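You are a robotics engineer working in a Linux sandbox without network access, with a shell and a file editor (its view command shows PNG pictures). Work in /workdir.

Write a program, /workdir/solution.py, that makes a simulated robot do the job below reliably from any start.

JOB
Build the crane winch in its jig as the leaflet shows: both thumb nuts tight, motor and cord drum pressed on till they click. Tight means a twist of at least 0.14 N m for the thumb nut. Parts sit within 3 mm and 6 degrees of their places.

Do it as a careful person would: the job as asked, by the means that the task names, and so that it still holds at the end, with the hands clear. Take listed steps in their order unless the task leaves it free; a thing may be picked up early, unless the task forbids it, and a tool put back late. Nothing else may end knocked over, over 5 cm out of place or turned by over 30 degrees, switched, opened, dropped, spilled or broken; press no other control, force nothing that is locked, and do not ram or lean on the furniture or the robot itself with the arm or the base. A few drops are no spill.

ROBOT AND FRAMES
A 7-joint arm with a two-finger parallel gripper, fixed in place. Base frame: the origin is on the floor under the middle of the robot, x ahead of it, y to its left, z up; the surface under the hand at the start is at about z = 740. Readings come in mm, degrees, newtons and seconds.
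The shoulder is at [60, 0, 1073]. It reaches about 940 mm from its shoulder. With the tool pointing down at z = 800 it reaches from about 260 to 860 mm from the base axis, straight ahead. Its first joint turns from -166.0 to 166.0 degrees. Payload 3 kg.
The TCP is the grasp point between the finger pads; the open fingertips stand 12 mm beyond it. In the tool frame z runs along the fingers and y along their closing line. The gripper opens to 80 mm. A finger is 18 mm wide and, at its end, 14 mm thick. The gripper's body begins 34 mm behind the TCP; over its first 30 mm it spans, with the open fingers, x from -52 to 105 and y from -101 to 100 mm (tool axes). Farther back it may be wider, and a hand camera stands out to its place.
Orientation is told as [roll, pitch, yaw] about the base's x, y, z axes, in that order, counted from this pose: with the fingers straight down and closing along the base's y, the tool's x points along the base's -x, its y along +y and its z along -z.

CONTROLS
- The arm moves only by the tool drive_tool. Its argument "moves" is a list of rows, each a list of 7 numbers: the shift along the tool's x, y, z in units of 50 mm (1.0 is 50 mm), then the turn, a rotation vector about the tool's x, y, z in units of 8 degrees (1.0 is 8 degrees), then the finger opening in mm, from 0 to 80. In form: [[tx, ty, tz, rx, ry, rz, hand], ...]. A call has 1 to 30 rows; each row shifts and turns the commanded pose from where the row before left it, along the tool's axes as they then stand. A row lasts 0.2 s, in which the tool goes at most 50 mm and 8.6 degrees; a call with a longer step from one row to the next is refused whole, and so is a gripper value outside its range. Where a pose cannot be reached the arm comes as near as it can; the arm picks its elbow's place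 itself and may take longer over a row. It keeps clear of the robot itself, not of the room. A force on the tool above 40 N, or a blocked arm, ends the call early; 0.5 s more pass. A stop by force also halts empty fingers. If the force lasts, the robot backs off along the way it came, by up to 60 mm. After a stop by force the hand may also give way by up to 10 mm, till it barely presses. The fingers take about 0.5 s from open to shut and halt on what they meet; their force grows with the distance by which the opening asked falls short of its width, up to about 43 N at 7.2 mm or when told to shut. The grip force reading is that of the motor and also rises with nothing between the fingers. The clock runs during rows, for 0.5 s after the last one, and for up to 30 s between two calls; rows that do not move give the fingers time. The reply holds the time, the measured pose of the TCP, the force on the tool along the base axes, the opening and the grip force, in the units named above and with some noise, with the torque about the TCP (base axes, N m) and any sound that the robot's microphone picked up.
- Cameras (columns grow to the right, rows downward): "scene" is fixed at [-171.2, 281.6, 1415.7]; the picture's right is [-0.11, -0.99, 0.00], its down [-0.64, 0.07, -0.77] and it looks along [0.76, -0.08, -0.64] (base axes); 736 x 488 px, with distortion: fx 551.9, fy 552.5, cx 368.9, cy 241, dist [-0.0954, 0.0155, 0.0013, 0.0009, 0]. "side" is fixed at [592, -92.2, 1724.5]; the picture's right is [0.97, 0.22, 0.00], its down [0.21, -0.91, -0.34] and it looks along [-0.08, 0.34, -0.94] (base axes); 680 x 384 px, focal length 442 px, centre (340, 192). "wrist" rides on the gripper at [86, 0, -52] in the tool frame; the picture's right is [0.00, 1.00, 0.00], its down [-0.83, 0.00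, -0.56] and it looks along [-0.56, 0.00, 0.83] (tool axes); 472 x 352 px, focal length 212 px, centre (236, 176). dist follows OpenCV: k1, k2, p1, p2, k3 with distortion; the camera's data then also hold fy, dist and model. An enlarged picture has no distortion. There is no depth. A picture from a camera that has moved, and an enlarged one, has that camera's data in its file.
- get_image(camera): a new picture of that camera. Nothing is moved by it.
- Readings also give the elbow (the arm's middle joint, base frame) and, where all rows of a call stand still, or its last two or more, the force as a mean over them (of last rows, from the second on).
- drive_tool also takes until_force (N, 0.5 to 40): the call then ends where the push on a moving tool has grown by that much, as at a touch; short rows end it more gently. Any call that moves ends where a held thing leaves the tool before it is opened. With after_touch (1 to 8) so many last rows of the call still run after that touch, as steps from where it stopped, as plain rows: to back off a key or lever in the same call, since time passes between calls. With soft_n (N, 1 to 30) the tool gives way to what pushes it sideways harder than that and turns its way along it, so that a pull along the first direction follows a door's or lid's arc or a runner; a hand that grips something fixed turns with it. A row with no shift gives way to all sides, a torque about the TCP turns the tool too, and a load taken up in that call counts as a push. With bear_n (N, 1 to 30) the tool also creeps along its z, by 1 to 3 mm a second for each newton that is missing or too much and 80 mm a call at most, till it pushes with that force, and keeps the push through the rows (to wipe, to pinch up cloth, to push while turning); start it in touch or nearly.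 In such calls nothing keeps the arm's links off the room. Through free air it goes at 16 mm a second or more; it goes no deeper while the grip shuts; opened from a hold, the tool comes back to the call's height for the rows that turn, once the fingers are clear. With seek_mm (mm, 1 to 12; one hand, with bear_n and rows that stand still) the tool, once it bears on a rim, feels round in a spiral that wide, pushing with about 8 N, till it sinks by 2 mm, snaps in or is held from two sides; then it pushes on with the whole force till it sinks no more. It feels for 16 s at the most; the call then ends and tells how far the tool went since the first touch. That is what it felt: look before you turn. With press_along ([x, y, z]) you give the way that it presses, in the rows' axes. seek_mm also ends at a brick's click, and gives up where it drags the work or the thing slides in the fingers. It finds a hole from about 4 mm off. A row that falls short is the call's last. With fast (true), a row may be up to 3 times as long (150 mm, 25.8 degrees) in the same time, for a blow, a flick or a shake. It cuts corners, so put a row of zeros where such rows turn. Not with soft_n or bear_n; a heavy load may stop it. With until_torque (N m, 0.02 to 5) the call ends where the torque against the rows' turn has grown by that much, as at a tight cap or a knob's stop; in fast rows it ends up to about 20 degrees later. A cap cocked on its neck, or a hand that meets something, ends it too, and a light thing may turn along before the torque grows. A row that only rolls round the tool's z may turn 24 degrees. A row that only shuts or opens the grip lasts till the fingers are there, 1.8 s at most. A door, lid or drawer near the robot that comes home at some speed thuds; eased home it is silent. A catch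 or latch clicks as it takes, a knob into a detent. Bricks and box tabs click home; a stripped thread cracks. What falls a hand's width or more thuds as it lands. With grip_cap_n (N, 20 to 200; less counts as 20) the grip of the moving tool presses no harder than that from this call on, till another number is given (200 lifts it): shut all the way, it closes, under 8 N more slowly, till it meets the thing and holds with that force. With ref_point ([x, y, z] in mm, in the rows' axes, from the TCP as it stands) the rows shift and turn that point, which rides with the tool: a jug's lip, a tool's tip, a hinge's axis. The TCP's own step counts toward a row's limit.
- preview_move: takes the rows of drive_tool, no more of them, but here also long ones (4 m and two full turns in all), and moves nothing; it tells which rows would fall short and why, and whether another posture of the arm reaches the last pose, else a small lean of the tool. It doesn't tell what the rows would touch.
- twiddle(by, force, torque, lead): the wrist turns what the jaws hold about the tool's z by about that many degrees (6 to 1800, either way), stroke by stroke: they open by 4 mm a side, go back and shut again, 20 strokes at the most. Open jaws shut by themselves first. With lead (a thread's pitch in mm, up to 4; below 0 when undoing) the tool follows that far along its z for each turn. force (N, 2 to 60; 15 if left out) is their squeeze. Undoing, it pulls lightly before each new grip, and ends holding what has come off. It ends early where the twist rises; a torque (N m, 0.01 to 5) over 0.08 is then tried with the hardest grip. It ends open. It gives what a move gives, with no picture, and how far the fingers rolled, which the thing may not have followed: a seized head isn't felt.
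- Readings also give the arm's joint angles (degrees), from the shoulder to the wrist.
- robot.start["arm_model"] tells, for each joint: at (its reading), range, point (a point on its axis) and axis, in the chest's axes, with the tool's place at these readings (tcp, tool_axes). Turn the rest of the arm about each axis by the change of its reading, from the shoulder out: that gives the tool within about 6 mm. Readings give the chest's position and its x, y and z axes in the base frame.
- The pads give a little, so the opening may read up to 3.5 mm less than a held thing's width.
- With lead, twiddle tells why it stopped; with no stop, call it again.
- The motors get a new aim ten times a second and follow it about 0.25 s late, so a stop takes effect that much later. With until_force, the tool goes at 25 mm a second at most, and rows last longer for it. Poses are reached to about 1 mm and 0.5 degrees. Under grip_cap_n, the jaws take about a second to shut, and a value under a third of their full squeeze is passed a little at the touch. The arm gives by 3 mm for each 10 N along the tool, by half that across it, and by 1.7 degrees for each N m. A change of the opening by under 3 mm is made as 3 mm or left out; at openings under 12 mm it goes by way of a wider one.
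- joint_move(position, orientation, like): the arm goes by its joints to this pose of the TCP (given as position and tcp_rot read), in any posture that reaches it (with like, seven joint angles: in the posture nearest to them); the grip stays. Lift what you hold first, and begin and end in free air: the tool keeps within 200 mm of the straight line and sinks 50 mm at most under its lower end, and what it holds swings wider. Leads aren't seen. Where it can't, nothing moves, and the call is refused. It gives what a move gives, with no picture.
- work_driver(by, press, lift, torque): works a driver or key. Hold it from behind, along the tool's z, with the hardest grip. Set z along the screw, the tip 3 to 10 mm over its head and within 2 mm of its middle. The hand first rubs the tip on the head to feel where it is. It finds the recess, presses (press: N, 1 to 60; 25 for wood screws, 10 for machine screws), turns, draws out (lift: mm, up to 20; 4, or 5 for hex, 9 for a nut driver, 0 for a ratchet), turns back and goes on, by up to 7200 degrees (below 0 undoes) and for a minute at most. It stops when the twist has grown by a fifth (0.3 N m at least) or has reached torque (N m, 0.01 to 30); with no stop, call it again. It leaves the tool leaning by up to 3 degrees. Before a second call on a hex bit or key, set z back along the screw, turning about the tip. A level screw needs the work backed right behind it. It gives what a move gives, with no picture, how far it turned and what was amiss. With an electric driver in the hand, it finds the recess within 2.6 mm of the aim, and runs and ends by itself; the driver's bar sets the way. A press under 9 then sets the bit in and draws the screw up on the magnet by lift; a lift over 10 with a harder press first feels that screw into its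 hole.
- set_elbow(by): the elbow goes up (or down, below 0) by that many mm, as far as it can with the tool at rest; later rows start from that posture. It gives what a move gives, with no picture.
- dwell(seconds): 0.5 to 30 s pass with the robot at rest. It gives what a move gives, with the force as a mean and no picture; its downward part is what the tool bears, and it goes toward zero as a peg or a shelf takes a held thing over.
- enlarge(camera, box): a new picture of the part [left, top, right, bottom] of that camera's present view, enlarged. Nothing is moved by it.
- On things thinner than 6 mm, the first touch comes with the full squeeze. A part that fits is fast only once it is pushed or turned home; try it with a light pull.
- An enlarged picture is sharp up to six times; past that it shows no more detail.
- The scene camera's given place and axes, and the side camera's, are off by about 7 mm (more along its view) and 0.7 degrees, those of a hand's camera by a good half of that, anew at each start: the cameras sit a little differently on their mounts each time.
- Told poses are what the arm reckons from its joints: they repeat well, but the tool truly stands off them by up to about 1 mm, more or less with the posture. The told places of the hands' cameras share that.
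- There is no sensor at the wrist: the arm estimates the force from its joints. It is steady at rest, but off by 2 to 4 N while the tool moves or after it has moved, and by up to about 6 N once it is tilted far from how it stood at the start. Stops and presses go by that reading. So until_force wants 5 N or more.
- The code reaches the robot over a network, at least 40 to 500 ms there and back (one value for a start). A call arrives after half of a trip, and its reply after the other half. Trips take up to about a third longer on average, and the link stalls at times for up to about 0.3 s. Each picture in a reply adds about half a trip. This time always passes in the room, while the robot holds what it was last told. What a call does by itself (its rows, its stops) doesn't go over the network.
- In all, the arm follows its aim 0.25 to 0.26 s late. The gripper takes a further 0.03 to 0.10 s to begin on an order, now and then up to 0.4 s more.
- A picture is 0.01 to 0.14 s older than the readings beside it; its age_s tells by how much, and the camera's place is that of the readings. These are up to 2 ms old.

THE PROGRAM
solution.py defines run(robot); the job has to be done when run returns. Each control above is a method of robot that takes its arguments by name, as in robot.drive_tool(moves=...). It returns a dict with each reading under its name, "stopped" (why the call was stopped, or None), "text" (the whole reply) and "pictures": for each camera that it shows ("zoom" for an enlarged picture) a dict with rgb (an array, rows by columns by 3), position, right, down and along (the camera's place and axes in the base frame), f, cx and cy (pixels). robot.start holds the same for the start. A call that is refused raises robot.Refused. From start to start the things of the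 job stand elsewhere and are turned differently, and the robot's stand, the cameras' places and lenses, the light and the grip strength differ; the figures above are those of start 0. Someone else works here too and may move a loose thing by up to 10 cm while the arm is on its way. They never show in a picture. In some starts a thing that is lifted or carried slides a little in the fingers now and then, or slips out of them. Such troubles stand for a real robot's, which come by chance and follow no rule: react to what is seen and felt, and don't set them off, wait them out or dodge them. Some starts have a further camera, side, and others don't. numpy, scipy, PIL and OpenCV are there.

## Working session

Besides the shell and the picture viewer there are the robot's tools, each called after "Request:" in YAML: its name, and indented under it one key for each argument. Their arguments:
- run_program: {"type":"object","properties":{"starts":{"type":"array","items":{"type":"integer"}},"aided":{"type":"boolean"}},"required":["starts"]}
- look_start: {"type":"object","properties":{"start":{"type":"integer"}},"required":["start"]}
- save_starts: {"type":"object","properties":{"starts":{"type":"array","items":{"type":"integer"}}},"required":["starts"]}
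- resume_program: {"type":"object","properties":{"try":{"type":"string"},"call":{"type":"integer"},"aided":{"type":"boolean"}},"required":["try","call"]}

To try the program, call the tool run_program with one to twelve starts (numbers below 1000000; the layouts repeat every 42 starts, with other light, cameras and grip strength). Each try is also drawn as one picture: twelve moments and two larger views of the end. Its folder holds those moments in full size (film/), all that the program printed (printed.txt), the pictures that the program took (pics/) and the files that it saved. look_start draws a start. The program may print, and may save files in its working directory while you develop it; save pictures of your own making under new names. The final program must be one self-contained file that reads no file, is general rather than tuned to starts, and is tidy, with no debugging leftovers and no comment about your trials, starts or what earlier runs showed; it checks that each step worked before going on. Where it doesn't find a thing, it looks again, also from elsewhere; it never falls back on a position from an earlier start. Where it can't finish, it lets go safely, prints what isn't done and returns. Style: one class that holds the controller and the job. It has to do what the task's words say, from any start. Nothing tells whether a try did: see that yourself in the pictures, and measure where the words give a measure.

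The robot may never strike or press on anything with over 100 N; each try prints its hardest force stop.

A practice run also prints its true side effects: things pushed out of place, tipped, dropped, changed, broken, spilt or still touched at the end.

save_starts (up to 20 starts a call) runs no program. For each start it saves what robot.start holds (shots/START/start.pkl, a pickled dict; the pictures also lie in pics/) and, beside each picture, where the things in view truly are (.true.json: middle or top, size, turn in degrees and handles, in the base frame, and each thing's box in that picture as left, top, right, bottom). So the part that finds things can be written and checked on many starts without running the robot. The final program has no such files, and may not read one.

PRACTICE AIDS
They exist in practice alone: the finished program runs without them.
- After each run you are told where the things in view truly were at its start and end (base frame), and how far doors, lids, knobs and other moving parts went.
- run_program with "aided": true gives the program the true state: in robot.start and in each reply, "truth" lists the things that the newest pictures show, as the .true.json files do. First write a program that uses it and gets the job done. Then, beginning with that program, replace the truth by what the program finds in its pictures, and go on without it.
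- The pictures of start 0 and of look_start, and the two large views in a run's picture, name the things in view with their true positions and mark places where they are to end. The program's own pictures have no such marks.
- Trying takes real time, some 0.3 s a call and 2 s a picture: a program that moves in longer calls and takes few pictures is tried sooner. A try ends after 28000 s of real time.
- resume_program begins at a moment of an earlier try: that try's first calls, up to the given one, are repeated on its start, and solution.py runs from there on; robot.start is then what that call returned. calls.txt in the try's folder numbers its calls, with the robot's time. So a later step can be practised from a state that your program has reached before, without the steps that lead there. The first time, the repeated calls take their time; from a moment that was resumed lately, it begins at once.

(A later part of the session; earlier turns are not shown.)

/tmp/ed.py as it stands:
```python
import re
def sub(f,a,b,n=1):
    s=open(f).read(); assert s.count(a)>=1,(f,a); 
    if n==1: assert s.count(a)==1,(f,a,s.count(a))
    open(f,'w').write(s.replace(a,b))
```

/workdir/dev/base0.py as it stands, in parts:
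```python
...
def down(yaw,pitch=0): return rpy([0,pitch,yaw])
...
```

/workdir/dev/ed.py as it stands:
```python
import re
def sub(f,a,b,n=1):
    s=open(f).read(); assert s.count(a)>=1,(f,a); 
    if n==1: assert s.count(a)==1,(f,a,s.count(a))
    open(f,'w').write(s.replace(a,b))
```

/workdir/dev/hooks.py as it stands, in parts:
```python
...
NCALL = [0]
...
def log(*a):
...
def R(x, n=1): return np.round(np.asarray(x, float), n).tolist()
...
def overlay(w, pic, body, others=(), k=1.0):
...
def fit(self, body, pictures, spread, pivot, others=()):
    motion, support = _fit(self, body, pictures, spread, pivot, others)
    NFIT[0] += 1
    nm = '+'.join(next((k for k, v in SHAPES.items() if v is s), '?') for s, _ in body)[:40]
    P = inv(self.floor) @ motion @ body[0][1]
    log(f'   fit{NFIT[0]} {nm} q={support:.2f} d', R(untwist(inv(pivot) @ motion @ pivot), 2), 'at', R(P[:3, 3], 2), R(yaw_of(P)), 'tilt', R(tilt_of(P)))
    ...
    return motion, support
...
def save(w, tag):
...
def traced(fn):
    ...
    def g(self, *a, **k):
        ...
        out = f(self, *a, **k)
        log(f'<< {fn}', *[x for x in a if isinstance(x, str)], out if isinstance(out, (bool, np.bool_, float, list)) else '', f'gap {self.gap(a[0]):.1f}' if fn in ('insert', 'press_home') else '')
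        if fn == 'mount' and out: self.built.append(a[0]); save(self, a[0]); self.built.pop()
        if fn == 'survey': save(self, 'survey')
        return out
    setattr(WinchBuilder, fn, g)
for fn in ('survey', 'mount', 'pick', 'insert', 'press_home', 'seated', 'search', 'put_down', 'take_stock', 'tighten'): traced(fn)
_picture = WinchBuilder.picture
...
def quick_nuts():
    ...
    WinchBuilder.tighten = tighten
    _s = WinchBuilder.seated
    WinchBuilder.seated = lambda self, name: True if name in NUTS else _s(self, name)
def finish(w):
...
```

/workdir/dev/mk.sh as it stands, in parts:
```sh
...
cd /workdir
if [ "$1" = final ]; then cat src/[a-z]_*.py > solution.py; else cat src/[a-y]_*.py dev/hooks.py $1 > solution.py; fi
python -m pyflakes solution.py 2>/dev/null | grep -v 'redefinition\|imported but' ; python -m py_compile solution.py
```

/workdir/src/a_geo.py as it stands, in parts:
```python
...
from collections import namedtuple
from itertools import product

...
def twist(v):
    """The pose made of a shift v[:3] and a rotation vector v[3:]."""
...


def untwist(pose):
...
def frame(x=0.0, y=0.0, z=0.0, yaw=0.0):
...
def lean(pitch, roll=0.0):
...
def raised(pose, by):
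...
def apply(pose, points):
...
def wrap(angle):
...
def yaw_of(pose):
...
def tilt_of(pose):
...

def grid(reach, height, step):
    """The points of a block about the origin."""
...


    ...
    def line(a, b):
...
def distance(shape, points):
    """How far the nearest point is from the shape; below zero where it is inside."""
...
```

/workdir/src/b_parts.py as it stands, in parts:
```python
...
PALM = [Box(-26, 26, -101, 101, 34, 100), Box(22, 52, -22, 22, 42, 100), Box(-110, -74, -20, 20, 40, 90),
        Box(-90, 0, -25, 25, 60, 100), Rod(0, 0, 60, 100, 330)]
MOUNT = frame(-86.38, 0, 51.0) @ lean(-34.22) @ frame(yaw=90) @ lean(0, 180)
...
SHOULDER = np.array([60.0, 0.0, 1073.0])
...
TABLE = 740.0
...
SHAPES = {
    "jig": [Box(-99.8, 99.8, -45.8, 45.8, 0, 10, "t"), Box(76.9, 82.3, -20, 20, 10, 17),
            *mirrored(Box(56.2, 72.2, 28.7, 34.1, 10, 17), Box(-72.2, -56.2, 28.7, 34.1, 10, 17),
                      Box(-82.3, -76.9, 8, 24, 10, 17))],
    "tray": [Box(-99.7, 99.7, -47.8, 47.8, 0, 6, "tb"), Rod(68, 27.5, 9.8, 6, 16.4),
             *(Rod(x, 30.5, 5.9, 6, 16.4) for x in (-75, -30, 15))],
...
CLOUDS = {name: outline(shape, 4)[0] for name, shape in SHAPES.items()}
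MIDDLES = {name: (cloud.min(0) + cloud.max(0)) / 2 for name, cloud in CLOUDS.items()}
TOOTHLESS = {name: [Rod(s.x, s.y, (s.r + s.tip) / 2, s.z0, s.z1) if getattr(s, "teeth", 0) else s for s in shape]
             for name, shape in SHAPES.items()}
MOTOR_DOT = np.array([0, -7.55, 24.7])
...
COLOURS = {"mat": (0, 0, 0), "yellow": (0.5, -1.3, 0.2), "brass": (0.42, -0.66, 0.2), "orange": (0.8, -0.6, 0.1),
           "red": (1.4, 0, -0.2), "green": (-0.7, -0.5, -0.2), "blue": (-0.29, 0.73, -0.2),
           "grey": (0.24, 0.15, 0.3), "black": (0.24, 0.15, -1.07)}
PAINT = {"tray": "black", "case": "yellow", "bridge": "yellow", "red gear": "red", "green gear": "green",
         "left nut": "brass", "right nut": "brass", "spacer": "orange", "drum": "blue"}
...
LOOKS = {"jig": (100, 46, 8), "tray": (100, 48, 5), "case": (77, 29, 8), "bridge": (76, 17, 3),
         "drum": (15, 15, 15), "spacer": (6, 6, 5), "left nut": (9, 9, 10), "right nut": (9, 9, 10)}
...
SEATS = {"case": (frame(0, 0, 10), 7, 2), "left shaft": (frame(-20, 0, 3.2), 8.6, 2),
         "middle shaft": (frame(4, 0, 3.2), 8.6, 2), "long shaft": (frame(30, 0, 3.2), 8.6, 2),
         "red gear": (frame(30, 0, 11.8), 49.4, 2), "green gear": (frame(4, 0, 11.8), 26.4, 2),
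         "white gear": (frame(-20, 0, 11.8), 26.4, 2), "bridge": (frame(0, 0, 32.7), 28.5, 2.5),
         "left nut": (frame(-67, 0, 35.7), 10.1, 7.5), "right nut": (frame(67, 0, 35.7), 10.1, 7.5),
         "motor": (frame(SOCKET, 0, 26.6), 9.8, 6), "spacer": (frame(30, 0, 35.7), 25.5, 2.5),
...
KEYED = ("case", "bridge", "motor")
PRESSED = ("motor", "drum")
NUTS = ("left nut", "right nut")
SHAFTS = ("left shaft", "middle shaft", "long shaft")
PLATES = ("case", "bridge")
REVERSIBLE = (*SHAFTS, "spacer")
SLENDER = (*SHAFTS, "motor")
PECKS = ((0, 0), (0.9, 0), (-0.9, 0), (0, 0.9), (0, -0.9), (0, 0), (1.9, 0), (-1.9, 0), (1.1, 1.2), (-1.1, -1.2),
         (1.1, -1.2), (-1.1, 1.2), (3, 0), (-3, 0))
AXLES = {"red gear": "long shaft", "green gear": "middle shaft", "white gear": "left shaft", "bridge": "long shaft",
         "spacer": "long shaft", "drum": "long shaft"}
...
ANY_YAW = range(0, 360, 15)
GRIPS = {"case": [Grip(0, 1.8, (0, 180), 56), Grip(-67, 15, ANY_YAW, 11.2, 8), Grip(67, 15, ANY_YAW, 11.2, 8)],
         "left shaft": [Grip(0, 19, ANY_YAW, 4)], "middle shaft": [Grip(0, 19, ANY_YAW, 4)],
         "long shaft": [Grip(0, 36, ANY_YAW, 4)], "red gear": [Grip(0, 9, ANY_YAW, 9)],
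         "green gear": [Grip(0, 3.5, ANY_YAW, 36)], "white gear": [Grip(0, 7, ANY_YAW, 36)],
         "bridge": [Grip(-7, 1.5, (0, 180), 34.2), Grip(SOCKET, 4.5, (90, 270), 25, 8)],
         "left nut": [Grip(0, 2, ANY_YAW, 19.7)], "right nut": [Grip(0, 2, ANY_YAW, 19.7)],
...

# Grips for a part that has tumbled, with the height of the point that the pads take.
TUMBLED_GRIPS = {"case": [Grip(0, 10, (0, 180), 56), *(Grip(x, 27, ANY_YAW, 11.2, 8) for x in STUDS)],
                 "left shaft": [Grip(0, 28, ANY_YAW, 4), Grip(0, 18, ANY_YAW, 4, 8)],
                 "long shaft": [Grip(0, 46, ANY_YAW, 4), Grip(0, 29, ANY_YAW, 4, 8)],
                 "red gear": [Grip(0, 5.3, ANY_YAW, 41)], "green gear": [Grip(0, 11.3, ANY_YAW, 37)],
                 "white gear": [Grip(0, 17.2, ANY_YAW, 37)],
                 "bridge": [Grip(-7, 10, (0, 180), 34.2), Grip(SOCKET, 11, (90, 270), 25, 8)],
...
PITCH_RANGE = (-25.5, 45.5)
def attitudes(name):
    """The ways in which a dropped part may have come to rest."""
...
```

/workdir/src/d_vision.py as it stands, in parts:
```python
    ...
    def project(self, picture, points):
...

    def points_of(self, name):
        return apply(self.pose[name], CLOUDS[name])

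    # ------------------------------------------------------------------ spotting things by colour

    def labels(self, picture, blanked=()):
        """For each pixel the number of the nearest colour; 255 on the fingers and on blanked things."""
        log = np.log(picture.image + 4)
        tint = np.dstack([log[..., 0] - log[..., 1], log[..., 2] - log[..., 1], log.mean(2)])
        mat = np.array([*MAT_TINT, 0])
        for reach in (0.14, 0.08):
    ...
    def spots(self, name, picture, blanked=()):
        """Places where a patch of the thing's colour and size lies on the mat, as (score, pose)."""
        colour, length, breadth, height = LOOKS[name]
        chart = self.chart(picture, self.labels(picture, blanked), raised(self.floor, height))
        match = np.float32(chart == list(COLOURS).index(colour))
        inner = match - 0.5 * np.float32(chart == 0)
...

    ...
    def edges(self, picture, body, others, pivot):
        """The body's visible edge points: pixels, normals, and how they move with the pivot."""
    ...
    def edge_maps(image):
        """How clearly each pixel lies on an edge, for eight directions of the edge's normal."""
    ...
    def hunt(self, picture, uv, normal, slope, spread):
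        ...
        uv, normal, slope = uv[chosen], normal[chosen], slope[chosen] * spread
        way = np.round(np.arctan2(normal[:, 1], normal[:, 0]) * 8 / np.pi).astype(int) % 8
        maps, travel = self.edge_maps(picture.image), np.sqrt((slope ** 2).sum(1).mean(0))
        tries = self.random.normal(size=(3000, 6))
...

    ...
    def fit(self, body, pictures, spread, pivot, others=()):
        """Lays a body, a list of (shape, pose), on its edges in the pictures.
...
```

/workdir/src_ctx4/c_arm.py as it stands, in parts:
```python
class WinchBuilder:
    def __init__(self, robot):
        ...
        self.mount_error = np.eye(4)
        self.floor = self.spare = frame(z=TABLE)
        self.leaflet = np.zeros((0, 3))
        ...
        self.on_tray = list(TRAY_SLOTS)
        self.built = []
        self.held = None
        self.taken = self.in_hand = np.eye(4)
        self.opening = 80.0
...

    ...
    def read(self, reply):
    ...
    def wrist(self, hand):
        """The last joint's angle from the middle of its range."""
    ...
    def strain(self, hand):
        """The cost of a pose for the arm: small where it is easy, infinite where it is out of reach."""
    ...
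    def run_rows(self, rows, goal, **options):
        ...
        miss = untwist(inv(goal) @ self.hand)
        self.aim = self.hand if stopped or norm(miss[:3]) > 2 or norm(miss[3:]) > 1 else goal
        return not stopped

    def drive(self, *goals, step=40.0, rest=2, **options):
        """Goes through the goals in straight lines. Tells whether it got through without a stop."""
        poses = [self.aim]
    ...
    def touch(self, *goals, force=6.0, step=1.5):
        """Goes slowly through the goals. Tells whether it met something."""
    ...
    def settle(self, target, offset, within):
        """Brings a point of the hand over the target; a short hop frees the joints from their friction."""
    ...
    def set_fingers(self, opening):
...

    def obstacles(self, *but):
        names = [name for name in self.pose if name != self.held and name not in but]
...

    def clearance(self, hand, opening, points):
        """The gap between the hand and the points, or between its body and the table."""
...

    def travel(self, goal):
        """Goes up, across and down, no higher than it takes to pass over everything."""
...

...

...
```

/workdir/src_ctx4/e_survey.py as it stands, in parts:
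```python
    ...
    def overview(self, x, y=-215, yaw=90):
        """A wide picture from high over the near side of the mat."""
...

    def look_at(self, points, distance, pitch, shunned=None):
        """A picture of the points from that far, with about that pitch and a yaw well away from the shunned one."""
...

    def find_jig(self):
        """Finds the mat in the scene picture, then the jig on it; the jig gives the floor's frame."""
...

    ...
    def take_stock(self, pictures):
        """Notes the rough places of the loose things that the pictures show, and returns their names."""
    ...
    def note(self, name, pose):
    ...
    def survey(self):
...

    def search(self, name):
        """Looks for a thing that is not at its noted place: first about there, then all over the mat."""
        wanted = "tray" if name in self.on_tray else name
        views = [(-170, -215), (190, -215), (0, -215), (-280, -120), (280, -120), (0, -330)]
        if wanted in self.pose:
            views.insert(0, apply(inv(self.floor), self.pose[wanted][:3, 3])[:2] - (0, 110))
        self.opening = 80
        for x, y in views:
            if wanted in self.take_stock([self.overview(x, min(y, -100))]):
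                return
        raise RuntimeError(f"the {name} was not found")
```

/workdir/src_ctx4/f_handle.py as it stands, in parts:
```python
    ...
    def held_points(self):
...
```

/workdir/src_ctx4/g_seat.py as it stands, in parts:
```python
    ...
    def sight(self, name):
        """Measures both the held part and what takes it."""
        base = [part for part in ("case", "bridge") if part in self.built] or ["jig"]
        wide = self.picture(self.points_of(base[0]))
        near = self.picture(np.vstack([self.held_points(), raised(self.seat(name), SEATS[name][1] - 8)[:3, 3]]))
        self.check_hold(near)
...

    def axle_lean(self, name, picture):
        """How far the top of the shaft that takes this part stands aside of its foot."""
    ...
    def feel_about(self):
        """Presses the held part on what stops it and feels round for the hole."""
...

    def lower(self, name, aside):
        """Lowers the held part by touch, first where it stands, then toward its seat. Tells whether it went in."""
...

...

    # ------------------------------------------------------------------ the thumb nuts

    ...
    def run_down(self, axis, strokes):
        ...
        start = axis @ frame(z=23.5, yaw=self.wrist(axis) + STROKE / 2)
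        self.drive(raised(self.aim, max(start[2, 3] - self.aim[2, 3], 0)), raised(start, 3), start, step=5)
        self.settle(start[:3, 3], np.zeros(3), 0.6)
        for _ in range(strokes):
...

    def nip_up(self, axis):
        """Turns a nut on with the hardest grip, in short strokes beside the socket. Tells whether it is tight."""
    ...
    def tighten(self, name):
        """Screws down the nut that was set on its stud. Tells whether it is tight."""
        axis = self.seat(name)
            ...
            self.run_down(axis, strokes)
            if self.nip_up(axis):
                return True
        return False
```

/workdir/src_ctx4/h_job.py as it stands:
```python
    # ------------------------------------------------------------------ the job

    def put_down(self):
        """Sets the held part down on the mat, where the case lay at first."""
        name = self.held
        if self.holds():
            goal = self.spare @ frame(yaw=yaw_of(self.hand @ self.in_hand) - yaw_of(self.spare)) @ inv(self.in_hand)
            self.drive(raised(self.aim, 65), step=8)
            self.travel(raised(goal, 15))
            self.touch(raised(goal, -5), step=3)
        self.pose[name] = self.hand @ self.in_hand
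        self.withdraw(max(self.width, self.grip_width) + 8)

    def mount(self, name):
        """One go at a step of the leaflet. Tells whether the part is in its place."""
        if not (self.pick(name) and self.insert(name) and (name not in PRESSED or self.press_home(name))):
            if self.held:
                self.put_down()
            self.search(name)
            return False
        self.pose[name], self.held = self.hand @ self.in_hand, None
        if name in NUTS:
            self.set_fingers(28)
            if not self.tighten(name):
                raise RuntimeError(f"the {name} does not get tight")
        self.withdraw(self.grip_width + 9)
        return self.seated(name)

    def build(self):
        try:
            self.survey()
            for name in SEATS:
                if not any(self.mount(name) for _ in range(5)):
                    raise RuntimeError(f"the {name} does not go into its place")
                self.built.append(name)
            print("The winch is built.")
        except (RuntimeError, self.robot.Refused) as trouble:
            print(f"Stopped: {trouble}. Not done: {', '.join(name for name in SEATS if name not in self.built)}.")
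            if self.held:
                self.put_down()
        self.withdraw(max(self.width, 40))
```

```bash
cd /workdir && python - <<'E'
exec(open('/workdir/dev/ed.py').read())
sub('src/b_parts.py','30)]}\n\n\n# Grips for a part that has tumbled','30)]}\n\n# Grips for a part that has tumbled')
f='src/c_arm.py'
sub(f,"self.floor = self.spare = frame(z=TABLE)","self.floor = frame(z=TABLE)")
sub(f,"        self.built = []\n","        self.built = []\n        self.astray = set()\n")
sub(f,'''else goal
        return not stopped
''','''else goal
        if self.held and not self.holds():
            raise RuntimeError(f"the {self.held} slipped out of the fingers")
        return not stopped
''')
sub(f,'''    def travel(self, goal):''','''    def blocked(self, hand, opening, name):
        """Tells whether the fingertips, on their way down to this pose, meet the table or anything but the part."""
        tips = apply(hand, list(product((-9, 0, 9), [s * (opening / 2 + t) for s in (-1, 1) for t in (0, 14)], [-12])))
        way = np.vstack([tips + (0, 0, height) for height in np.arange(1.2, 40, 2.5)])
        return way[:, 2].min() < self.floor[2, 3] or any(
            distance(shape, apply(inv(pose), way)) < 0 for shape, pose in self.scenery(self.near(hand[:3, 3]), [name]))

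    def travel(self, goal):''')
sub(f,'''    def obstacles(self, *but):''','''    def points_of(self, name):
        return apply(self.pose[name], CLOUDS[name])

    def near(self, point):
        return [name for name in self.pose if norm(self.points_of(name) - point, axis=1).min() < 70]

    def scenery(self, names, but=(), shapes=SHAPES):
        return [(shapes[name], self.pose[name]) for name in names if name not in but and name != self.held]

    def obstacles(self, *but):''')
f='src/d_vision.py'
sub(f,'''    def points_of(self, name):
        return apply(self.pose[name], CLOUDS[name])

''','')
sub(f,'''        colour, length, breadth, height = LOOKS[name]
''','''        length, breadth, height = LOOKS[name]
''')
sub(f,"list(COLOURS).index(colour))",'list(COLOURS).index(PAINT.get(name, "grey")))')
sub(f,"        way = np.round(np.arctan2(normal[:, 1], normal[:, 0]) * 8 / np.pi).astype(int) % 8\n        maps, travel = self.edge_maps(picture.image), np","        way, maps = octant(normal), self.edge_maps(picture.image)\n        travel = np")
sub('src/a_geo.py','''def grid(reach''','''def octant(normals):
    """For each normal the nearest of eight directions in a half turn."""
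    return np.round(np.arctan2(normals[:, 1], normals[:, 0]) * 8 / np.pi).astype(int) % 8


def grid(reach''')
f='src/e_survey.py'
s=open(f).read()
a=s.index('    def look_at('); b=s.index('    def find_jig(')
s=s[:a]+s[b:]
s=s[:s.index('    def search(self, name):')]+'''    def search(self, name):
        """Looks for a thing by its colour, first about its noted place. Tells whether it was seen."""
        wanted = "tray" if name in self.on_tray else name
        views = [(-170, -215), (190, -215), (0, -215), (-280, -120), (280, -120), (0, -330)]
        if wanted in self.pose:
            views.insert(0, apply(inv(self.floor), self.pose[wanted][:3, 3])[:2] - (0, 110))
        self.opening = 80
        return any(wanted in self.take_stock([self.overview(x, min(y, -100))]) for x, y in views)

    # ------------------------------------------------------------------ finding a part in any attitude

    def look_at(self, points, pitch, shunned=()):
        """A picture of the points, with about that pitch and with a yaw well away from the shunned ones."""
        options = []
        for yaw, leaning in product(range(0, 360, 20), (0, 15, 30, 40)):
            hand = frame(*points.mean(0), yaw) @ lean(leaning) @ frame(*-apply(MOUNT, (0, 0, 250)))
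            alike = sum(max(100 - abs(wrap(yaw - other)), 0) / 10 for other in shunned)
            options.append((abs(leaning - pitch) / 8 + alike, hand, 80))
        cost, *choice = self.cheapest(options, 25)
        if cost < 100:
            self.opening = 80
            self.travel(choice[0])
        return self.picture(points)

    @staticmethod
    def shrunk(picture, point, grain):
        """The picture with so many pixels to the mm at that point; teeth and ribs melt into plain rims."""
        k = min(grain * norm(picture.camera[:3, 3] - point) / picture.f, 1)
        image = cv2.resize(cv2.GaussianBlur(picture.image, (0, 0), 0.7 / k), None, fx=k, fy=k)
        return picture._replace(f=picture.f * k, centre=(picture.centre + 0.5) * k - 0.5, image=image)

    def clues(self, name, picture):
        """Maps of what speaks for a lost part: the edges that no known thing explains, and its colour."""
        maps = np.array(self.edge_maps(picture.image))
        uv, normal, _, _ = self.edges(picture, self.scenery(self.pose, shapes=TOOTHLESS), [], np.eye(4))
        for at, along, way in zip(uv, normal[:, ::-1] * (3, -3), octant(normal)):
            for k in (way - 1, way, way + 1):
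                cv2.line(maps[k % 8], np.int32(np.rint(at + along)), np.int32(np.rint(at - along)), 0.15, 2)
        colour = np.float32(self.labels(picture) == list(COLOURS).index(PAINT.get(name, "grey")))
        maps = [cv2.GaussianBlur(m, (0, 0), 1.2) - 0.25 for m in maps] + [0.3 * (colour - cv2.blur(colour, (70, 70)))]
        return picture, np.pad(maps, ((0, 0), (200, 200), (200, 200)))

    def match(self, name, views, poses, shifts, others=()):
        """Moves each pose by the shift that suits the clues best. Returns (score, pose), the best first."""
        found = []
        for pose in poses:
            places = apply(pose, MIDDLES[name]) + np.r_[[np.zeros(3)], shifts]
            sunk = shifts[:, 2] + apply(pose, CLOUDS[name])[:, 2].min() < self.floor[2, 3] - 3
            scores = 0.0075 * pose[2, 2] * (name not in REVERSIBLE) - 1.0 * sunk
            for picture, maps in views:
                uv, normal, _, _ = self.edges(picture, [(TOOTHLESS[name], pose)], others, pose)
                at = self.project(picture, places)
                uv, at = uv - at[0], np.rint(np.clip(at[1:], 0, picture.image.shape[1::-1]) + 200).astype(int)
                pixels, back = np.unique(at @ (1, maps.shape[2]), return_inverse=True)
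                probes = np.c_[np.r_[octant(normal), np.full(len(uv), 8)], np.rint(np.r_[uv, 0.7 * uv][:, ::-1])]
                probes = (probes @ maps.strides // maps.itemsize).astype(int)
                scores += maps.take(pixels[:, None] + probes, mode="clip").sum(1)[back] / (len(uv) + 15) / len(views)
            found.append((scores.max(), frame(*shifts[scores.argmax()]) @ pose))
        twins = [self.pose[other] for other in self.pose if SHAPES[other] == SHAPES[name]]
        return sorted((f for f in found if all(norm((f[1] - twin)[:3] @ (*MIDDLES[name], 1)) > 8 for twin in twins)),
                      key=lambda f: -f[0]) or [(-1.0, poses[0])]

    def recognise(self, name, pictures, point, reach, height):
        """Tries a part in all attitudes in a block about the point; where it has a height, refines the best."""
        grain, centred = 0.75 if name in PLATES else 1.5, frame(*-MIDDLES[name])
        views = [self.clues(name, self.shrunk(picture, point, grain)) for picture in pictures]
        found = self.match(name, views, [frame(*point) @ attitude @ centred for attitude in attitudes(name)],
                           grid(reach, height, 2 / grain))
        others = self.scenery(self.near(point), shapes=TOOTHLESS)
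        for count, tries, angle in ((20, 0, 0), (8, 12, 4), (4, 12, 2)) if height else ():
            turns = [np.zeros(3), *self.random.normal(0, angle * grain, (tries, 3))]
            poses = [pose @ inv(centred) @ twist([0, 0, 0, *turn]) @ centred
                     for _, pose in found[:count] for turn in turns]
            found = self.match(name, views, poses, grid(4 - angle / 2, 6 - angle, 1 / grain), others)
        return found

    def dot_seen(self, picture, motor):
        """Above zero where the motor's red dot is seen in its place, below zero where it is missing there."""
        dot = apply(motor, [MOTOR_DOT])
        ray = picture.camera[:3, 3] - dot[0]
        dot_colour, bare_colour = (np.log(cv2.getRectSubPix(picture.image, (5, 5), tuple(uv)).mean((0, 1)) + 4)
                                   for uv in self.project(picture, np.r_[dot, dot - 8 * motor[:3, 2]]))
        return max(-motor[:3, 1] @ ray / norm(ray) - 0.15, 0) * ((dot_colour - bare_colour) @ (1, -1, 0) - 0.25)

    def inspect(self, name, point):
        """Views a spot from three sides. Returns how clearly the part is seen there, and its pose."""
        size, points = np.ptp(CLOUDS[name], axis=0).max(), self.obstacles()
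        around = points[norm(points[:, :2] - point[:2], axis=1) < 35, 2]
        height = min(around.max(initial=self.floor[2, 3]) - self.floor[2, 3] + min(size, 40), 84) / 2
        point = np.r_[point[:2], self.floor[2, 3] + height]
        pictures, yaws = [], []
        for _ in range(3):
            pictures.append(self.look_at(point + grid(1, 1, 1) * (size / 2 + 10, size / 2 + 10, height), 0, yaws))
            yaws.append(yaw_of(self.hand))
        score, pose = self.recognise(name, pictures, point, 16, height)[0]
        pictures, turn = [self.shrunk(picture, point, 2.2) for picture in pictures], 90 / size
        pose = self.fit([(TOOTHLESS[name], pose)], pictures, (0.7, 0.7, 0.7, turn, turn, turn),
                        pose @ frame(*MIDDLES[name]), self.scenery(self.near(point)))[0] @ pose
        if name == "motor":
            pose = max(pose, pose @ frame(yaw=180), key=lambda p: sum(self.dot_seen(picture, p) for picture in pictures))
        tilt, heading = tilt_of(pose), frame(yaw=np.degrees(np.arctan2(pose[1, 2], pose[0, 2])))
        spin = frame(yaw=yaw_of(inv(heading @ lean(tilt)) @ pose) * (name in KEYED))
        if name in REVERSIBLE and tilt > 90:
            tilt, heading = 180 - tilt, heading @ frame(yaw=180)
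        if abs(wrap(4 * tilt)) / 4 < max(150 / size, 1.5):
            tilt = 90 * round(tilt / 90)
        return score, frame(*apply(pose, MIDDLES[name])) @ heading @ lean(tilt) @ spin @ frame(*-MIDDLES[name])

    def comb(self, name):
        """Combs the mat for a part that may lie in any attitude, beginning where it was last."""
        self.astray.add(name)
        self.on_tray = [part for part in self.on_tray if part != name]
        last = apply(self.pose.pop(name, self.floor), MIDDLES[name])
        cells = [apply(self.floor, (x, y, 15)) for x in range(-325, 326, 130) for y in (-200, -70, 60, 170)]
        cells = [np.r_[last[:2], cells[0][2]], *sorted(cells, key=lambda cell: norm(cell - last))]
        reach = 60 + 0.4 * np.ptp(CLOUDS[name], axis=0).max()
        best, inspected = self.inspect(name, last), [last]
        for count, (pitch, cell) in enumerate(product((30, 15), cells)):
            if best[0] > max(0.26 - 0.006 * count, 0.15):
                break
            picture = self.look_at(cell + grid(reach, 0, reach), pitch, [yaw_of(self.hand)] * (pitch < 30))
            guesses, allowed = self.recognise(name, [picture], cell, 68, 0), len(inspected) + 2
            for score, pose in guesses[:40]:
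                point = apply(pose, MIDDLES[name])
                fresh = all(norm((point - other)[:2]) > 12 for other in inspected)
                clear = norm((self.leaflet - point)[:, :2], axis=1).min(initial=99) > 5
                if fresh and clear and score > (0.05 if name in PLATES else 0.17) and best[0] < 0.26 \\
                        and len(inspected) < allowed:
                    best = max(best, self.inspect(name, point), key=lambda found: found[0])
                    inspected.append(point)
        if best[0] < 0.15:
            raise LookupError(f"the {name} was not found")
        self.pose[name] = best[1]
        if name != "case" and self.entered(name, best[1]):
            self.pose[name] = raised(self.seat(name), best[1][2, 3] - self.seat(name)[2, 3])

'''
open(f,'w').write(s)

open('src/f_handle.py','w').write('''    # ------------------------------------------------------------------ choosing a grip

    def seat(self, name):
        return self.pose["jig" if name == "case" else "case"] @ SEATS[name][0]

    def cheapest(self, options, comfort, name=None):
        """Of the options (cost, hand, opening, ...) the one that costs least with strain and crowding added."""
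        options = [(cost + self.strain(hand) + self.strain(raised(hand, 40)) / 2
                    + abs(self.wrist(hand) - self.wrist(self.hand)) / 300, hand, *more) for cost, hand, *more in options]
        best, points = (np.inf,), self.obstacles(name)
        for cost, hand, opening, *more in sorted(options, key=lambda option: option[0]):
            if cost >= best[0]:
                break
            gap = self.clearance(hand, opening, points)
            cost += (max(comfort - gap, 0) / 4) ** 2 + 100 * max(1.5 - gap, 0)
            if cost < best[0] and not self.blocked(hand, opening, name):
                best = (cost, hand, opening, *more)
        return best

    def choose_seating(self, name, in_hand, width):
        """The cost and the part's pose for the best way to seat a part that is held so."""
        seat, options = self.seat(name), []
        if tilt_of(in_hand) < (70 if name in SLENDER else 42):
            for yaw in (0,) if name in KEYED else ANY_YAW:
                pose = seat if name in KEYED else seat @ frame(yaw=yaw + yaw_of(in_hand))
                options.append((0.5 * np.cos(np.radians(yaw)) ** 2, pose @ inv(in_hand), width + 6, pose))
        best = self.cheapest(options, 5, name)
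        return best[0], best[-1]

    @staticmethod
    def righting(in_hand):
        """The hand's pitch that stands the held part most nearly upright on the table."""
        return lean(np.clip(np.degrees(np.arctan2(-in_hand[0, 2], in_hand[2, 2])), *PITCH_RANGE))

    def upright_grips(self, name):
        """Grips for a part that stands upright, as (cost, the part's pose, the hand's pose, width)."""
        for grip in GRIPS[name]:
            for yaw, pitch in product(grip.yaws, (0, 10, -10, 20, 30, 40)):
                hold = frame(grip.x, 0, grip.z + 9 * abs(np.sin(np.radians(pitch))), yaw) @ lean(pitch) @ frame(z=12)
                cost = grip.cost + 1.5 * bool(pitch) + (pitch / 20) ** 2
                yield cost, self.pose[name], self.pose[name] @ hold, grip.width

    def tumbled_grips(self, name):
        """The same for a part in any attitude: the pads' lowest corners reach some way below the point they take."""
        ends = [self.pose[name]] + [self.pose[name] @ frame(*2 * MIDDLES[name]) @ lean(180)] * (name in REVERSIBLE)
        for pose, grip in product(ends, TUMBLED_GRIPS[name]):
            for point in (pose @ frame(grip.x, 0, grip.z, yaw) for yaw in grip.yaws):
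                slant, roll = np.degrees(np.arctan2(point[2, 0], point[2, 2])), abs(point[2, 1])
                pitches = {*PITCH_RANGE, -12, 0, 15, 30, np.clip(-slant, *PITCH_RANGE)} if roll < 0.35 else ()
                for pitch, depth in product(pitches, (12, 8, 5.5, 2.7)):
                    slope = np.sin(np.radians(pitch))
                    hand = point @ lean(slant) @ frame(z=9 * abs(slope) * (1 - abs(slope)) - depth)
                    hand = hand @ lean(pitch) @ frame(-9 * slope, 0, 12)
                    if not self.blocked(hand, grip.width + 5, name):
                        cost = 16 + grip.cost - depth / 2 + 20 * roll + (pitch / 30) ** 2 + ((pitch + slant) / 40) ** 2
                        yield cost, pose, hand, grip.width

    def choose_grip(self, name):
        """The hand's pose, its opening and the width held, for the best grip on a resting part."""
        kinds = [(self.upright_grips, 0, (16, 9))] * int(tilt_of(self.pose[name]) < 1)
        for grips, lift, plays in kinds + [(self.tumbled_grips, 2.5, (12, 5))]:
            options, seatings = [], {}
            for cost, pose, hand, width in grips(name):
                in_hand = inv(hand) @ pose
                if distance(PALM, apply(in_hand, CLOUDS[name])) < 3:
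                    continue
                key = (width, *np.round(in_hand[:3, 0 if name in KEYED else 2:], 1).ravel())
                if key not in seatings:
                    via_table = 60 + tilt_of(self.righting(in_hand) @ in_hand) / 2 if lift else np.inf
                    seatings[key] = min(self.choose_seating(name, in_hand, width)[0], via_table)
                options += [(cost + seatings[key] + extra, raised(hand, lift), width + play, width, hand, pose)
                            for extra, play in enumerate(plays)]
            cost, *choice = self.cheapest(options, 10, name)
            if cost < (250 if lift else 100):
                _, opening, width, hand, self.pose[name] = choice
                return hand, opening, width
        raise RuntimeError(f"the hand cannot get at the {name}")

    # ------------------------------------------------------------------ picking up and putting down

    def locate(self, name, slack):
        """Measures an upright thing that rests within some mm of its noted place."""
        if name in self.on_tray and slack > 2:
            group, pose = ["tray", *self.on_tray], self.pose["tray"]
            picture = self.picture(self.points_of("tray"))
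            motion, support = self.fit(self.scenery(group), [picture], (slack, slack, 0.7, 0, 0, slack / 2), pose)
            if support < 0.3:
                raise RuntimeError("the tray is not where it was")
            self.note("tray", motion @ pose)
        if name in self.on_tray or name in self.astray:
            slack = 1
        pose, fits = self.pose[name], []
        picture = self.picture(self.points_of(name))
        others = self.scenery(["tray", *self.on_tray] if name in self.on_tray else self.built, but=[name])
        for turn in (0, 180) if name in PLATES and slack > 2 else (0,):
            start = pose @ frame(yaw=turn)
            spread = (slack, slack, 0.4 if name in SHAFTS else 1, 0, 0, 2 * slack if name in KEYED else 5)
            motion, support = self.fit([(SHAPES[name], start)], [picture], spread, start, others)
            fits.append((support, motion @ start))
        support, pose = max(fits, key=lambda f: f[0])
        if support > 0.3:
            self.pose[name] = pose
        elif name not in self.astray:
            raise RuntimeError(f"the {name} is not where it was")

    def approach(self, name):
        """Brings the open hand over a part and measures it there. Returns the hand's pose and the width to hold."""
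        for count in range(4):
            grasp, self.opening, width = self.choose_grip(name)
            above = raised(grasp, self.points_of(name)[:, 2].max() + 40 - grasp[2, 3])
            if count and (np.abs(untwist(inv(above) @ self.hand)) < 12).all():
                break
            self.travel(above)
            if tilt_of(self.pose[name]) > 1:
                break
            self.locate(name, 5)
        return grasp, width

    def pick(self, name):
        """Closes the fingers on a part where it rests."""
        grasp, width = self.approach(name)
        hold = inv(self.pose[name]) @ grasp
        self.drive(raised(grasp, 20), step=15, rest=0)
        self.touch(grasp, force=10, step=5)
        if self.hand[2, 3] > grasp[2, 3] + 2.5:
            raise RuntimeError(f"the fingers met something beside the {name}")
        if tilt_of(self.pose[name]) < 1:
            self.locate(name, 1)
        self.settle((self.pose[name] @ hold)[:3, 3], np.zeros(3), 0.9)
        self.set_fingers(0)
        if not max(width - 4, 1.5) < self.width < width + 4:
            raise RuntimeError(f"the fingers missed the {name}")
        self.held, self.grip_width, self.clicked = name, self.width, False
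        centring = frame(y=-(inv(self.hand) @ self.pose[name] @ hold)[1, 3])
        self.taken = self.in_hand = centring @ inv(self.hand) @ self.pose[name]
        self.on_tray = [part for part in self.on_tray if part != name]
        self.astray.add(name)

    def holds(self):
        return self.width > self.grip_width - 2.2

    def check_hold(self, picture):
        """Measures how the part lies in the fingers: as it was taken, pushed aside, or slid down."""
        pose, fits = picture.hand @ self.taken, []
        pivot = pose @ frame(*inv(self.taken)[:3, 3], -yaw_of(self.taken))
        for doubt, spread in ((0, (0.3, 0.7, 0.7, 1, 0.4, 1.5)), (0.1, (0.05, 0.7, 3, 1, 6, 2)),
                              (0.15, (1.5, 0.7, 0.3, 1, 3, 2))):
            motion, support = self.fit([(SHAPES[self.held], pose)], [picture], spread, pivot)
            if support > 0.35:
                fits.append((support - doubt, doubt, inv(picture.hand) @ motion @ pose))
            if support > 0.8:
                break
        if fits:
            _, doubt, self.in_hand = max(fits, key=lambda f: f[0])
            if doubt:
                self.taken = self.in_hand

    def withdraw(self):
        """Lets go, and takes the hand up and away."""
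        if self.held:
            self.pose[self.held], self.held = self.hand @ self.in_hand, None
        if self.opening == 0:
            self.set_fingers(self.width + 9)
        self.drive(raised(self.aim, 45), step=15)

    def put_down(self):
        """Sets the held part down on a free spot of the mat, as upright as the hand can turn it."""
        points, options = self.obstacles(), []
        room = np.ptp(CLOUDS[self.held], axis=0).max() / 2 + 50
        spots = [apply(self.floor, (x, y, 0)) for x in range(-280, 281, 35) for y in range(-150, 71, 30)]
        spots.sort(key=lambda spot: max(room - norm((points - spot)[:, :2], axis=1).min(), 0)
                   + abs(norm((spot - SHOULDER)[:2]) - 520) / 15 + norm(spot - self.hand[:3, 3]) / 30)
        for (rank, spot), yaw in product(enumerate(spots[:4]), ANY_YAW):
            hand = frame(yaw=yaw) @ self.righting(self.in_hand)
            load = apply(hand @ self.in_hand, CLOUDS[self.held])
            lowest = min(load[:, 2].min(), apply(hand, [(-9, 0, -12), (9, 0, -12)])[:, 2].min())
            hand = frame(*spot - (*load.mean(0)[:2], lowest - 3)) @ hand
            gap = distance(SHAPES[self.held], apply(inv(hand @ self.in_hand), points))
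            options.append((rank / 3 + max(30 - gap, 0), hand, self.width + 9))
        cost, *choice = self.cheapest(options, 15)
        if cost < np.inf:
            self.drive(raised(self.aim, 25), step=8, rest=0)
            self.travel(raised(choice[0], 10))
            self.touch(raised(choice[0], -15), step=2)

''')
f='src/g_seat.py'
sub(f,"np.vstack([self.held_points(), raised(self.seat(name), SEATS[name][1] - 8)[:3, 3]]))","np.vstack([apply(self.hand @ self.in_hand, CLOUDS[name]), mouth]))")
sub(f,'''        wide = self.picture(''','''        mouth = raised(self.seat(name), SEATS[name][1] - 8)[:3, 3]
        wide = self.picture(''')
s=open(f).read()
a=s.index('    def lower(self'); b=s.index('    # ------------------------------------------------------------------ the thumb')
s=s[:a]+'''    def entered(self, name, pose):
        """Tells whether a part at this pose is in its hole or on its pin."""
        off = inv(self.seat(name)) @ pose
        return (norm(apply(off, MIDDLES[name])[:2] - MIDDLES[name][:2]) < 2.5 and -4 < off[2, 3] < SEATS[name][1] - 1.3
                and tilt_of(off) < (2 if name in PLATES else 10) and (name not in KEYED or abs(yaw_of(off)) < 6))

    def lower(self, name, aside):
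        """Lowers the held part by touch, first where it stands, then toward its seat. Tells whether it went in."""
        _, entry, rest = SEATS[name]
        if self.gap(name) > entry - 4:
            self.touch(raised(self.aim, entry - 5 - self.gap(name)), step=1.2)
        if self.gap(name) > entry - 2.5 and name not in NUTS:
            return False
        home = frame(*-aside, -self.gap(name) - 4) @ self.aim
        for force in (6, 9, 12):
            self.touch(raised(home, self.aim[2, 3] - home[2, 3] - 2), home, force=force, step=2.5)
            if self.gap(name) < rest:
                break
        else:
            self.feel_about()
        # A nut that has begun to take its thread would lift the whole case with it.
        inside = self.gap(name) < (entry - 1.3 if name in NUTS else rest)
        return inside and (name not in PRESSED or self.press_home(name))

    def press_home(self, name):
        """Presses the held part down. Tells whether it has clicked."""
        for force in (15, 22, 30):
            if not self.clicked:
                self.touch(raised(self.aim, -self.gap(name) - 14), force=force, step=1.5)
        return self.clicked

    def insert(self, name):
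        """Takes the held part to its seat; where it catches on a rim, lifts it and tries a little aside."""
        if self.entered(name, self.pose[name]) and self.lower(name, np.zeros(2)):
            return
        self.drive(raised(self.aim, 25), step=5)
        cost, pose = self.choose_seating(name, self.in_hand, self.grip_width)
        if cost > 100:
            raise RuntimeError(f"the {name} has to be gripped anew")
        entry, turn = SEATS[name][1], inv(self.seat(name)) @ pose

        def over(height, aside=(0, 0)):
            return frame(*aside, height) @ self.seat(name) @ turn @ inv(self.in_hand)

        if not self.travel(over(entry + (38 if name in AXLES else 12))):
            raise RuntimeError(f"the {name} was held up on its way")
        picture = self.sight(name)
        lean_aside = self.axle_lean(name, picture) if name in AXLES and name != "bridge" else np.zeros(2)
        for peck in PECKS:
            aside = lean_aside + apply(frame(yaw=yaw_of(self.aim)), (*peck, 0))[:2]
            if self.gap(name) < entry + 2:
                self.drive(raised(self.aim, entry + 6 - self.gap(name)), step=4, rest=0)
            self.drive(over(entry + 2.5, aside), step=6)
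            self.sight(name)
            if norm(untwist(inv(over(0)) @ self.aim)[3:]) > 1 or not entry + 1 < self.gap(name) < entry + 5:
                self.drive(over(entry + 7, aside), over(entry + 2.5, aside), step=3)
            self.settle((frame(*aside) @ self.seat(name))[:3, 3], self.in_hand[:3, 3], 0.25)
            if self.lower(name, aside):
                return
        raise RuntimeError(f"the {name} does not go in")

    def check_seat(self, name):
        """Makes sure by a look that a part that was let go sits in its place."""
        pose, seat = self.pose[name], self.seat(name)
        pose[2, 3] = seat[2, 3]
        spread = (0.7, 0.7, 1.5, 0.7, 0.7, 0.7 if name in KEYED else 5)
        picture = self.picture(self.points_of(name))
        motion, support = self.fit([(SHAPES[name], pose)], [picture], spread, pose, self.scenery(self.built))
        pose = motion @ pose
        if support < 0.3 or norm(pose[:3, 3] - seat[:3, 3]) > 3 or tilt_of(pose) > 5:
            raise RuntimeError(f"the {name} is not seen in its place")
        self.pose[name] = seat if name == "bridge" else pose

'''+s[b:]
open(f,'w').write(s)
sub(f,'''        self.drive(raised(self.aim, max(start[2, 3] - self.aim[2, 3], 0)), raised(start, 3), start, step=5)
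''','''        self.opening = 28
        self.travel(raised(start, 15))
        self.drive(start, step=5)
''')
sub(f,'''        """Screws down the nut that was set on its stud. Tells whether it is tight."""''','''        """Screws down a nut that sits on its stud, till it is tight."""''')
sub(f,'''            if self.nip_up(axis):
                return True
        return False
''','''            if self.nip_up(axis):
                self.pose[name] = axis
                return self.withdraw()
        raise RuntimeError(f"the {name} does not get tight")
''')
open('src/h_job.py','w').write('''    # ------------------------------------------------------------------ the job

    def free_hand(self):
        """After a mishap, sets down what the fingers still hold and withdraws."""
        if self.held and self.holds():
            with suppress(RuntimeError):
                self.put_down()
        self.withdraw()

    def mount(self, name):
        """Does one step of the leaflet. After a mishap it looks for the part and goes on from where that is."""
        for mishaps in range(10):
            if mishaps or name not in self.pose:
                if name in self.astray or mishaps > 2 or not self.search(name):
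                    self.comb(name)
            entered = name in self.astray and self.entered(name, self.pose[name])
            if entered and name not in NUTS and self.pose[name][2, 3] < self.seat(name)[2, 3] + 1.8:
                return
            try:
                if not (entered and name in NUTS):
                    self.pick(name)
                    self.insert(name)
                    self.withdraw()
                if name in NUTS:
                    self.tighten(name)
                return self.check_seat(name)
            except RuntimeError as mishap:
                print(f"Trying again: {mishap}.")
                self.free_hand()
        raise LookupError(f"no way was found to mount the {name}")

    def build(self):
        try:
            self.survey()
            for name in SEATS:
                self.mount(name)
                self.built.append(name)
            print("The winch is built.")
        except (LookupError, RuntimeError, self.robot.Refused) as trouble:
            print(f"Stopped: {trouble}. Not done: {', '.join(name for name in SEATS if name not in self.built)}.")
        self.free_hand()


''')
sub('src/a_geo.py','from itertools import product','from contextlib import suppress\nfrom itertools import product')
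f='dev/hooks.py'
sub(f,"for fn in ('survey', 'mount', 'pick', 'insert', 'press_home', 'seated', 'search', 'put_down', 'take_stock', 'tighten'): traced(fn)","""for fn in ('survey', 'mount', 'pick', 'insert', 'press_home', 'check_seat', 'search', 'put_down', 'take_stock', 'tighten', 'comb'): traced(fn)
def packed(p): return tuple(p._replace(image=cv2.imencode('.png', np.clip(p.image + .5, 0, 255).astype('u1'))[1]))
def told(w, name, pose): return f"at {R(apply(inv(w.floor) @ pose, MIDDLES[name]))} tilt {tilt_of(pose):.1f} yaw {wrap(yaw_of(pose) - yaw_of(w.floor)):.0f}"
_recognise = WinchBuilder.recognise
def recognise(self, name, pictures, point, reach, height):
    t = time.process_time(); out = _recognise(self, name, pictures, point, reach, height)
    log(f'   REC r{NCALL[0]} {name} {"3d" if height else "scan"} {R(apply(inv(self.floor), point), 0)} score {out[0][0]:.2f}', told(self, name, out[0][1]), f'{time.process_time() - t:.1f}s')
    pickle.dump(dict(name=name, pictures=[packed(p) for p in pictures], args=(point, reach, height), pose=dict(self.pose), floor=self.floor, mount=self.mount_error, leaflet=self.leaflet, built=list(self.built), on_tray=list(self.on_tray), out=out[:5]), open(f'r{NCALL[0]:03d}.pkl', 'wb'))
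    cv2.imwrite(f'r{NCALL[0]:03d}.jpg', np.hstack([overlay(self, p, [(TOOTHLESS[name], out[0][1])]) for p in pictures]))
    return out
WinchBuilder.recognise = recognise
_choose = WinchBuilder.choose_grip
def choose_grip(self, name):
    t = time.process_time()
    if name in self.astray: save(self, f'grip{NCALL[0]}')
    out = _choose(self, name); h = out[0]
    if name in self.astray: log(f'   GRIP {name}', told(self, name, self.pose[name]), f'pitch {-np.degrees(np.arcsin(h[2, 0])):.0f} roll {np.degrees(np.arcsin(h[2, 1])):.0f} wrist {self.wrist(h):.0f} in-hand tilt {tilt_of(inv(h) @ self.pose[name]):.0f}', 'hold', R(apply(inv(self.pose[name]), h[:3, 3])), out[1:], f'{time.process_time() - t:.1f}s')
    return out
WinchBuilder.choose_grip = choose_grip
_print = print
def print(*a, **k):
    _print(*a, **k)
    if 'file' not in k: log('PRINT', *a)""")
sub(f,"if fn == 'mount' and out: self","if fn == 'comb': log('   FOUND', a[0], told(self, a[0], self.pose[a[0]]))\n        if fn == 'mount': self")
sub(f,"f'gap {self.gap(a[0]):.1f}' if fn in ('insert', 'press_home') else ''","f'gap {self.gap(a[0]):.1f}' if fn in ('insert', 'press_home') else ''")
sub(f,"""    _s = WinchBuilder.seated
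    WinchBuilder.seated = lambda self, name: True if name in NUTS else _s(self, name)""","""    _s = WinchBuilder.check_seat
    WinchBuilder.check_seat = lambda self, name: True if name in NUTS else _s(self, name)""")
sub(f,"nm = '+'.join(next((k for k, v in SHAPES.items() if v is s), '?')","nm = '+'.join(next((k for k, v in [*SHAPES.items(), *TOOTHLESS.items()] if v is s), '?')")
E
dev/mk.sh final; wc -l solution.py; awk 'length>120' solution.py
```

```text
1279 solution.py
            at = np.clip(np.rint(uv[..., None] + slope @ tries.T), 0, np.array(field.shape)[:0:-1, None] - 1).astype(np.int16)
            pose = max(pose, pose @ frame(yaw=180), key=lambda p: sum(self.dot_seen(picture, p) for picture in pictures))
                    + abs(self.wrist(hand) - self.wrist(self.hand)) / 300, hand, *more) for cost, hand, *more in options]
```

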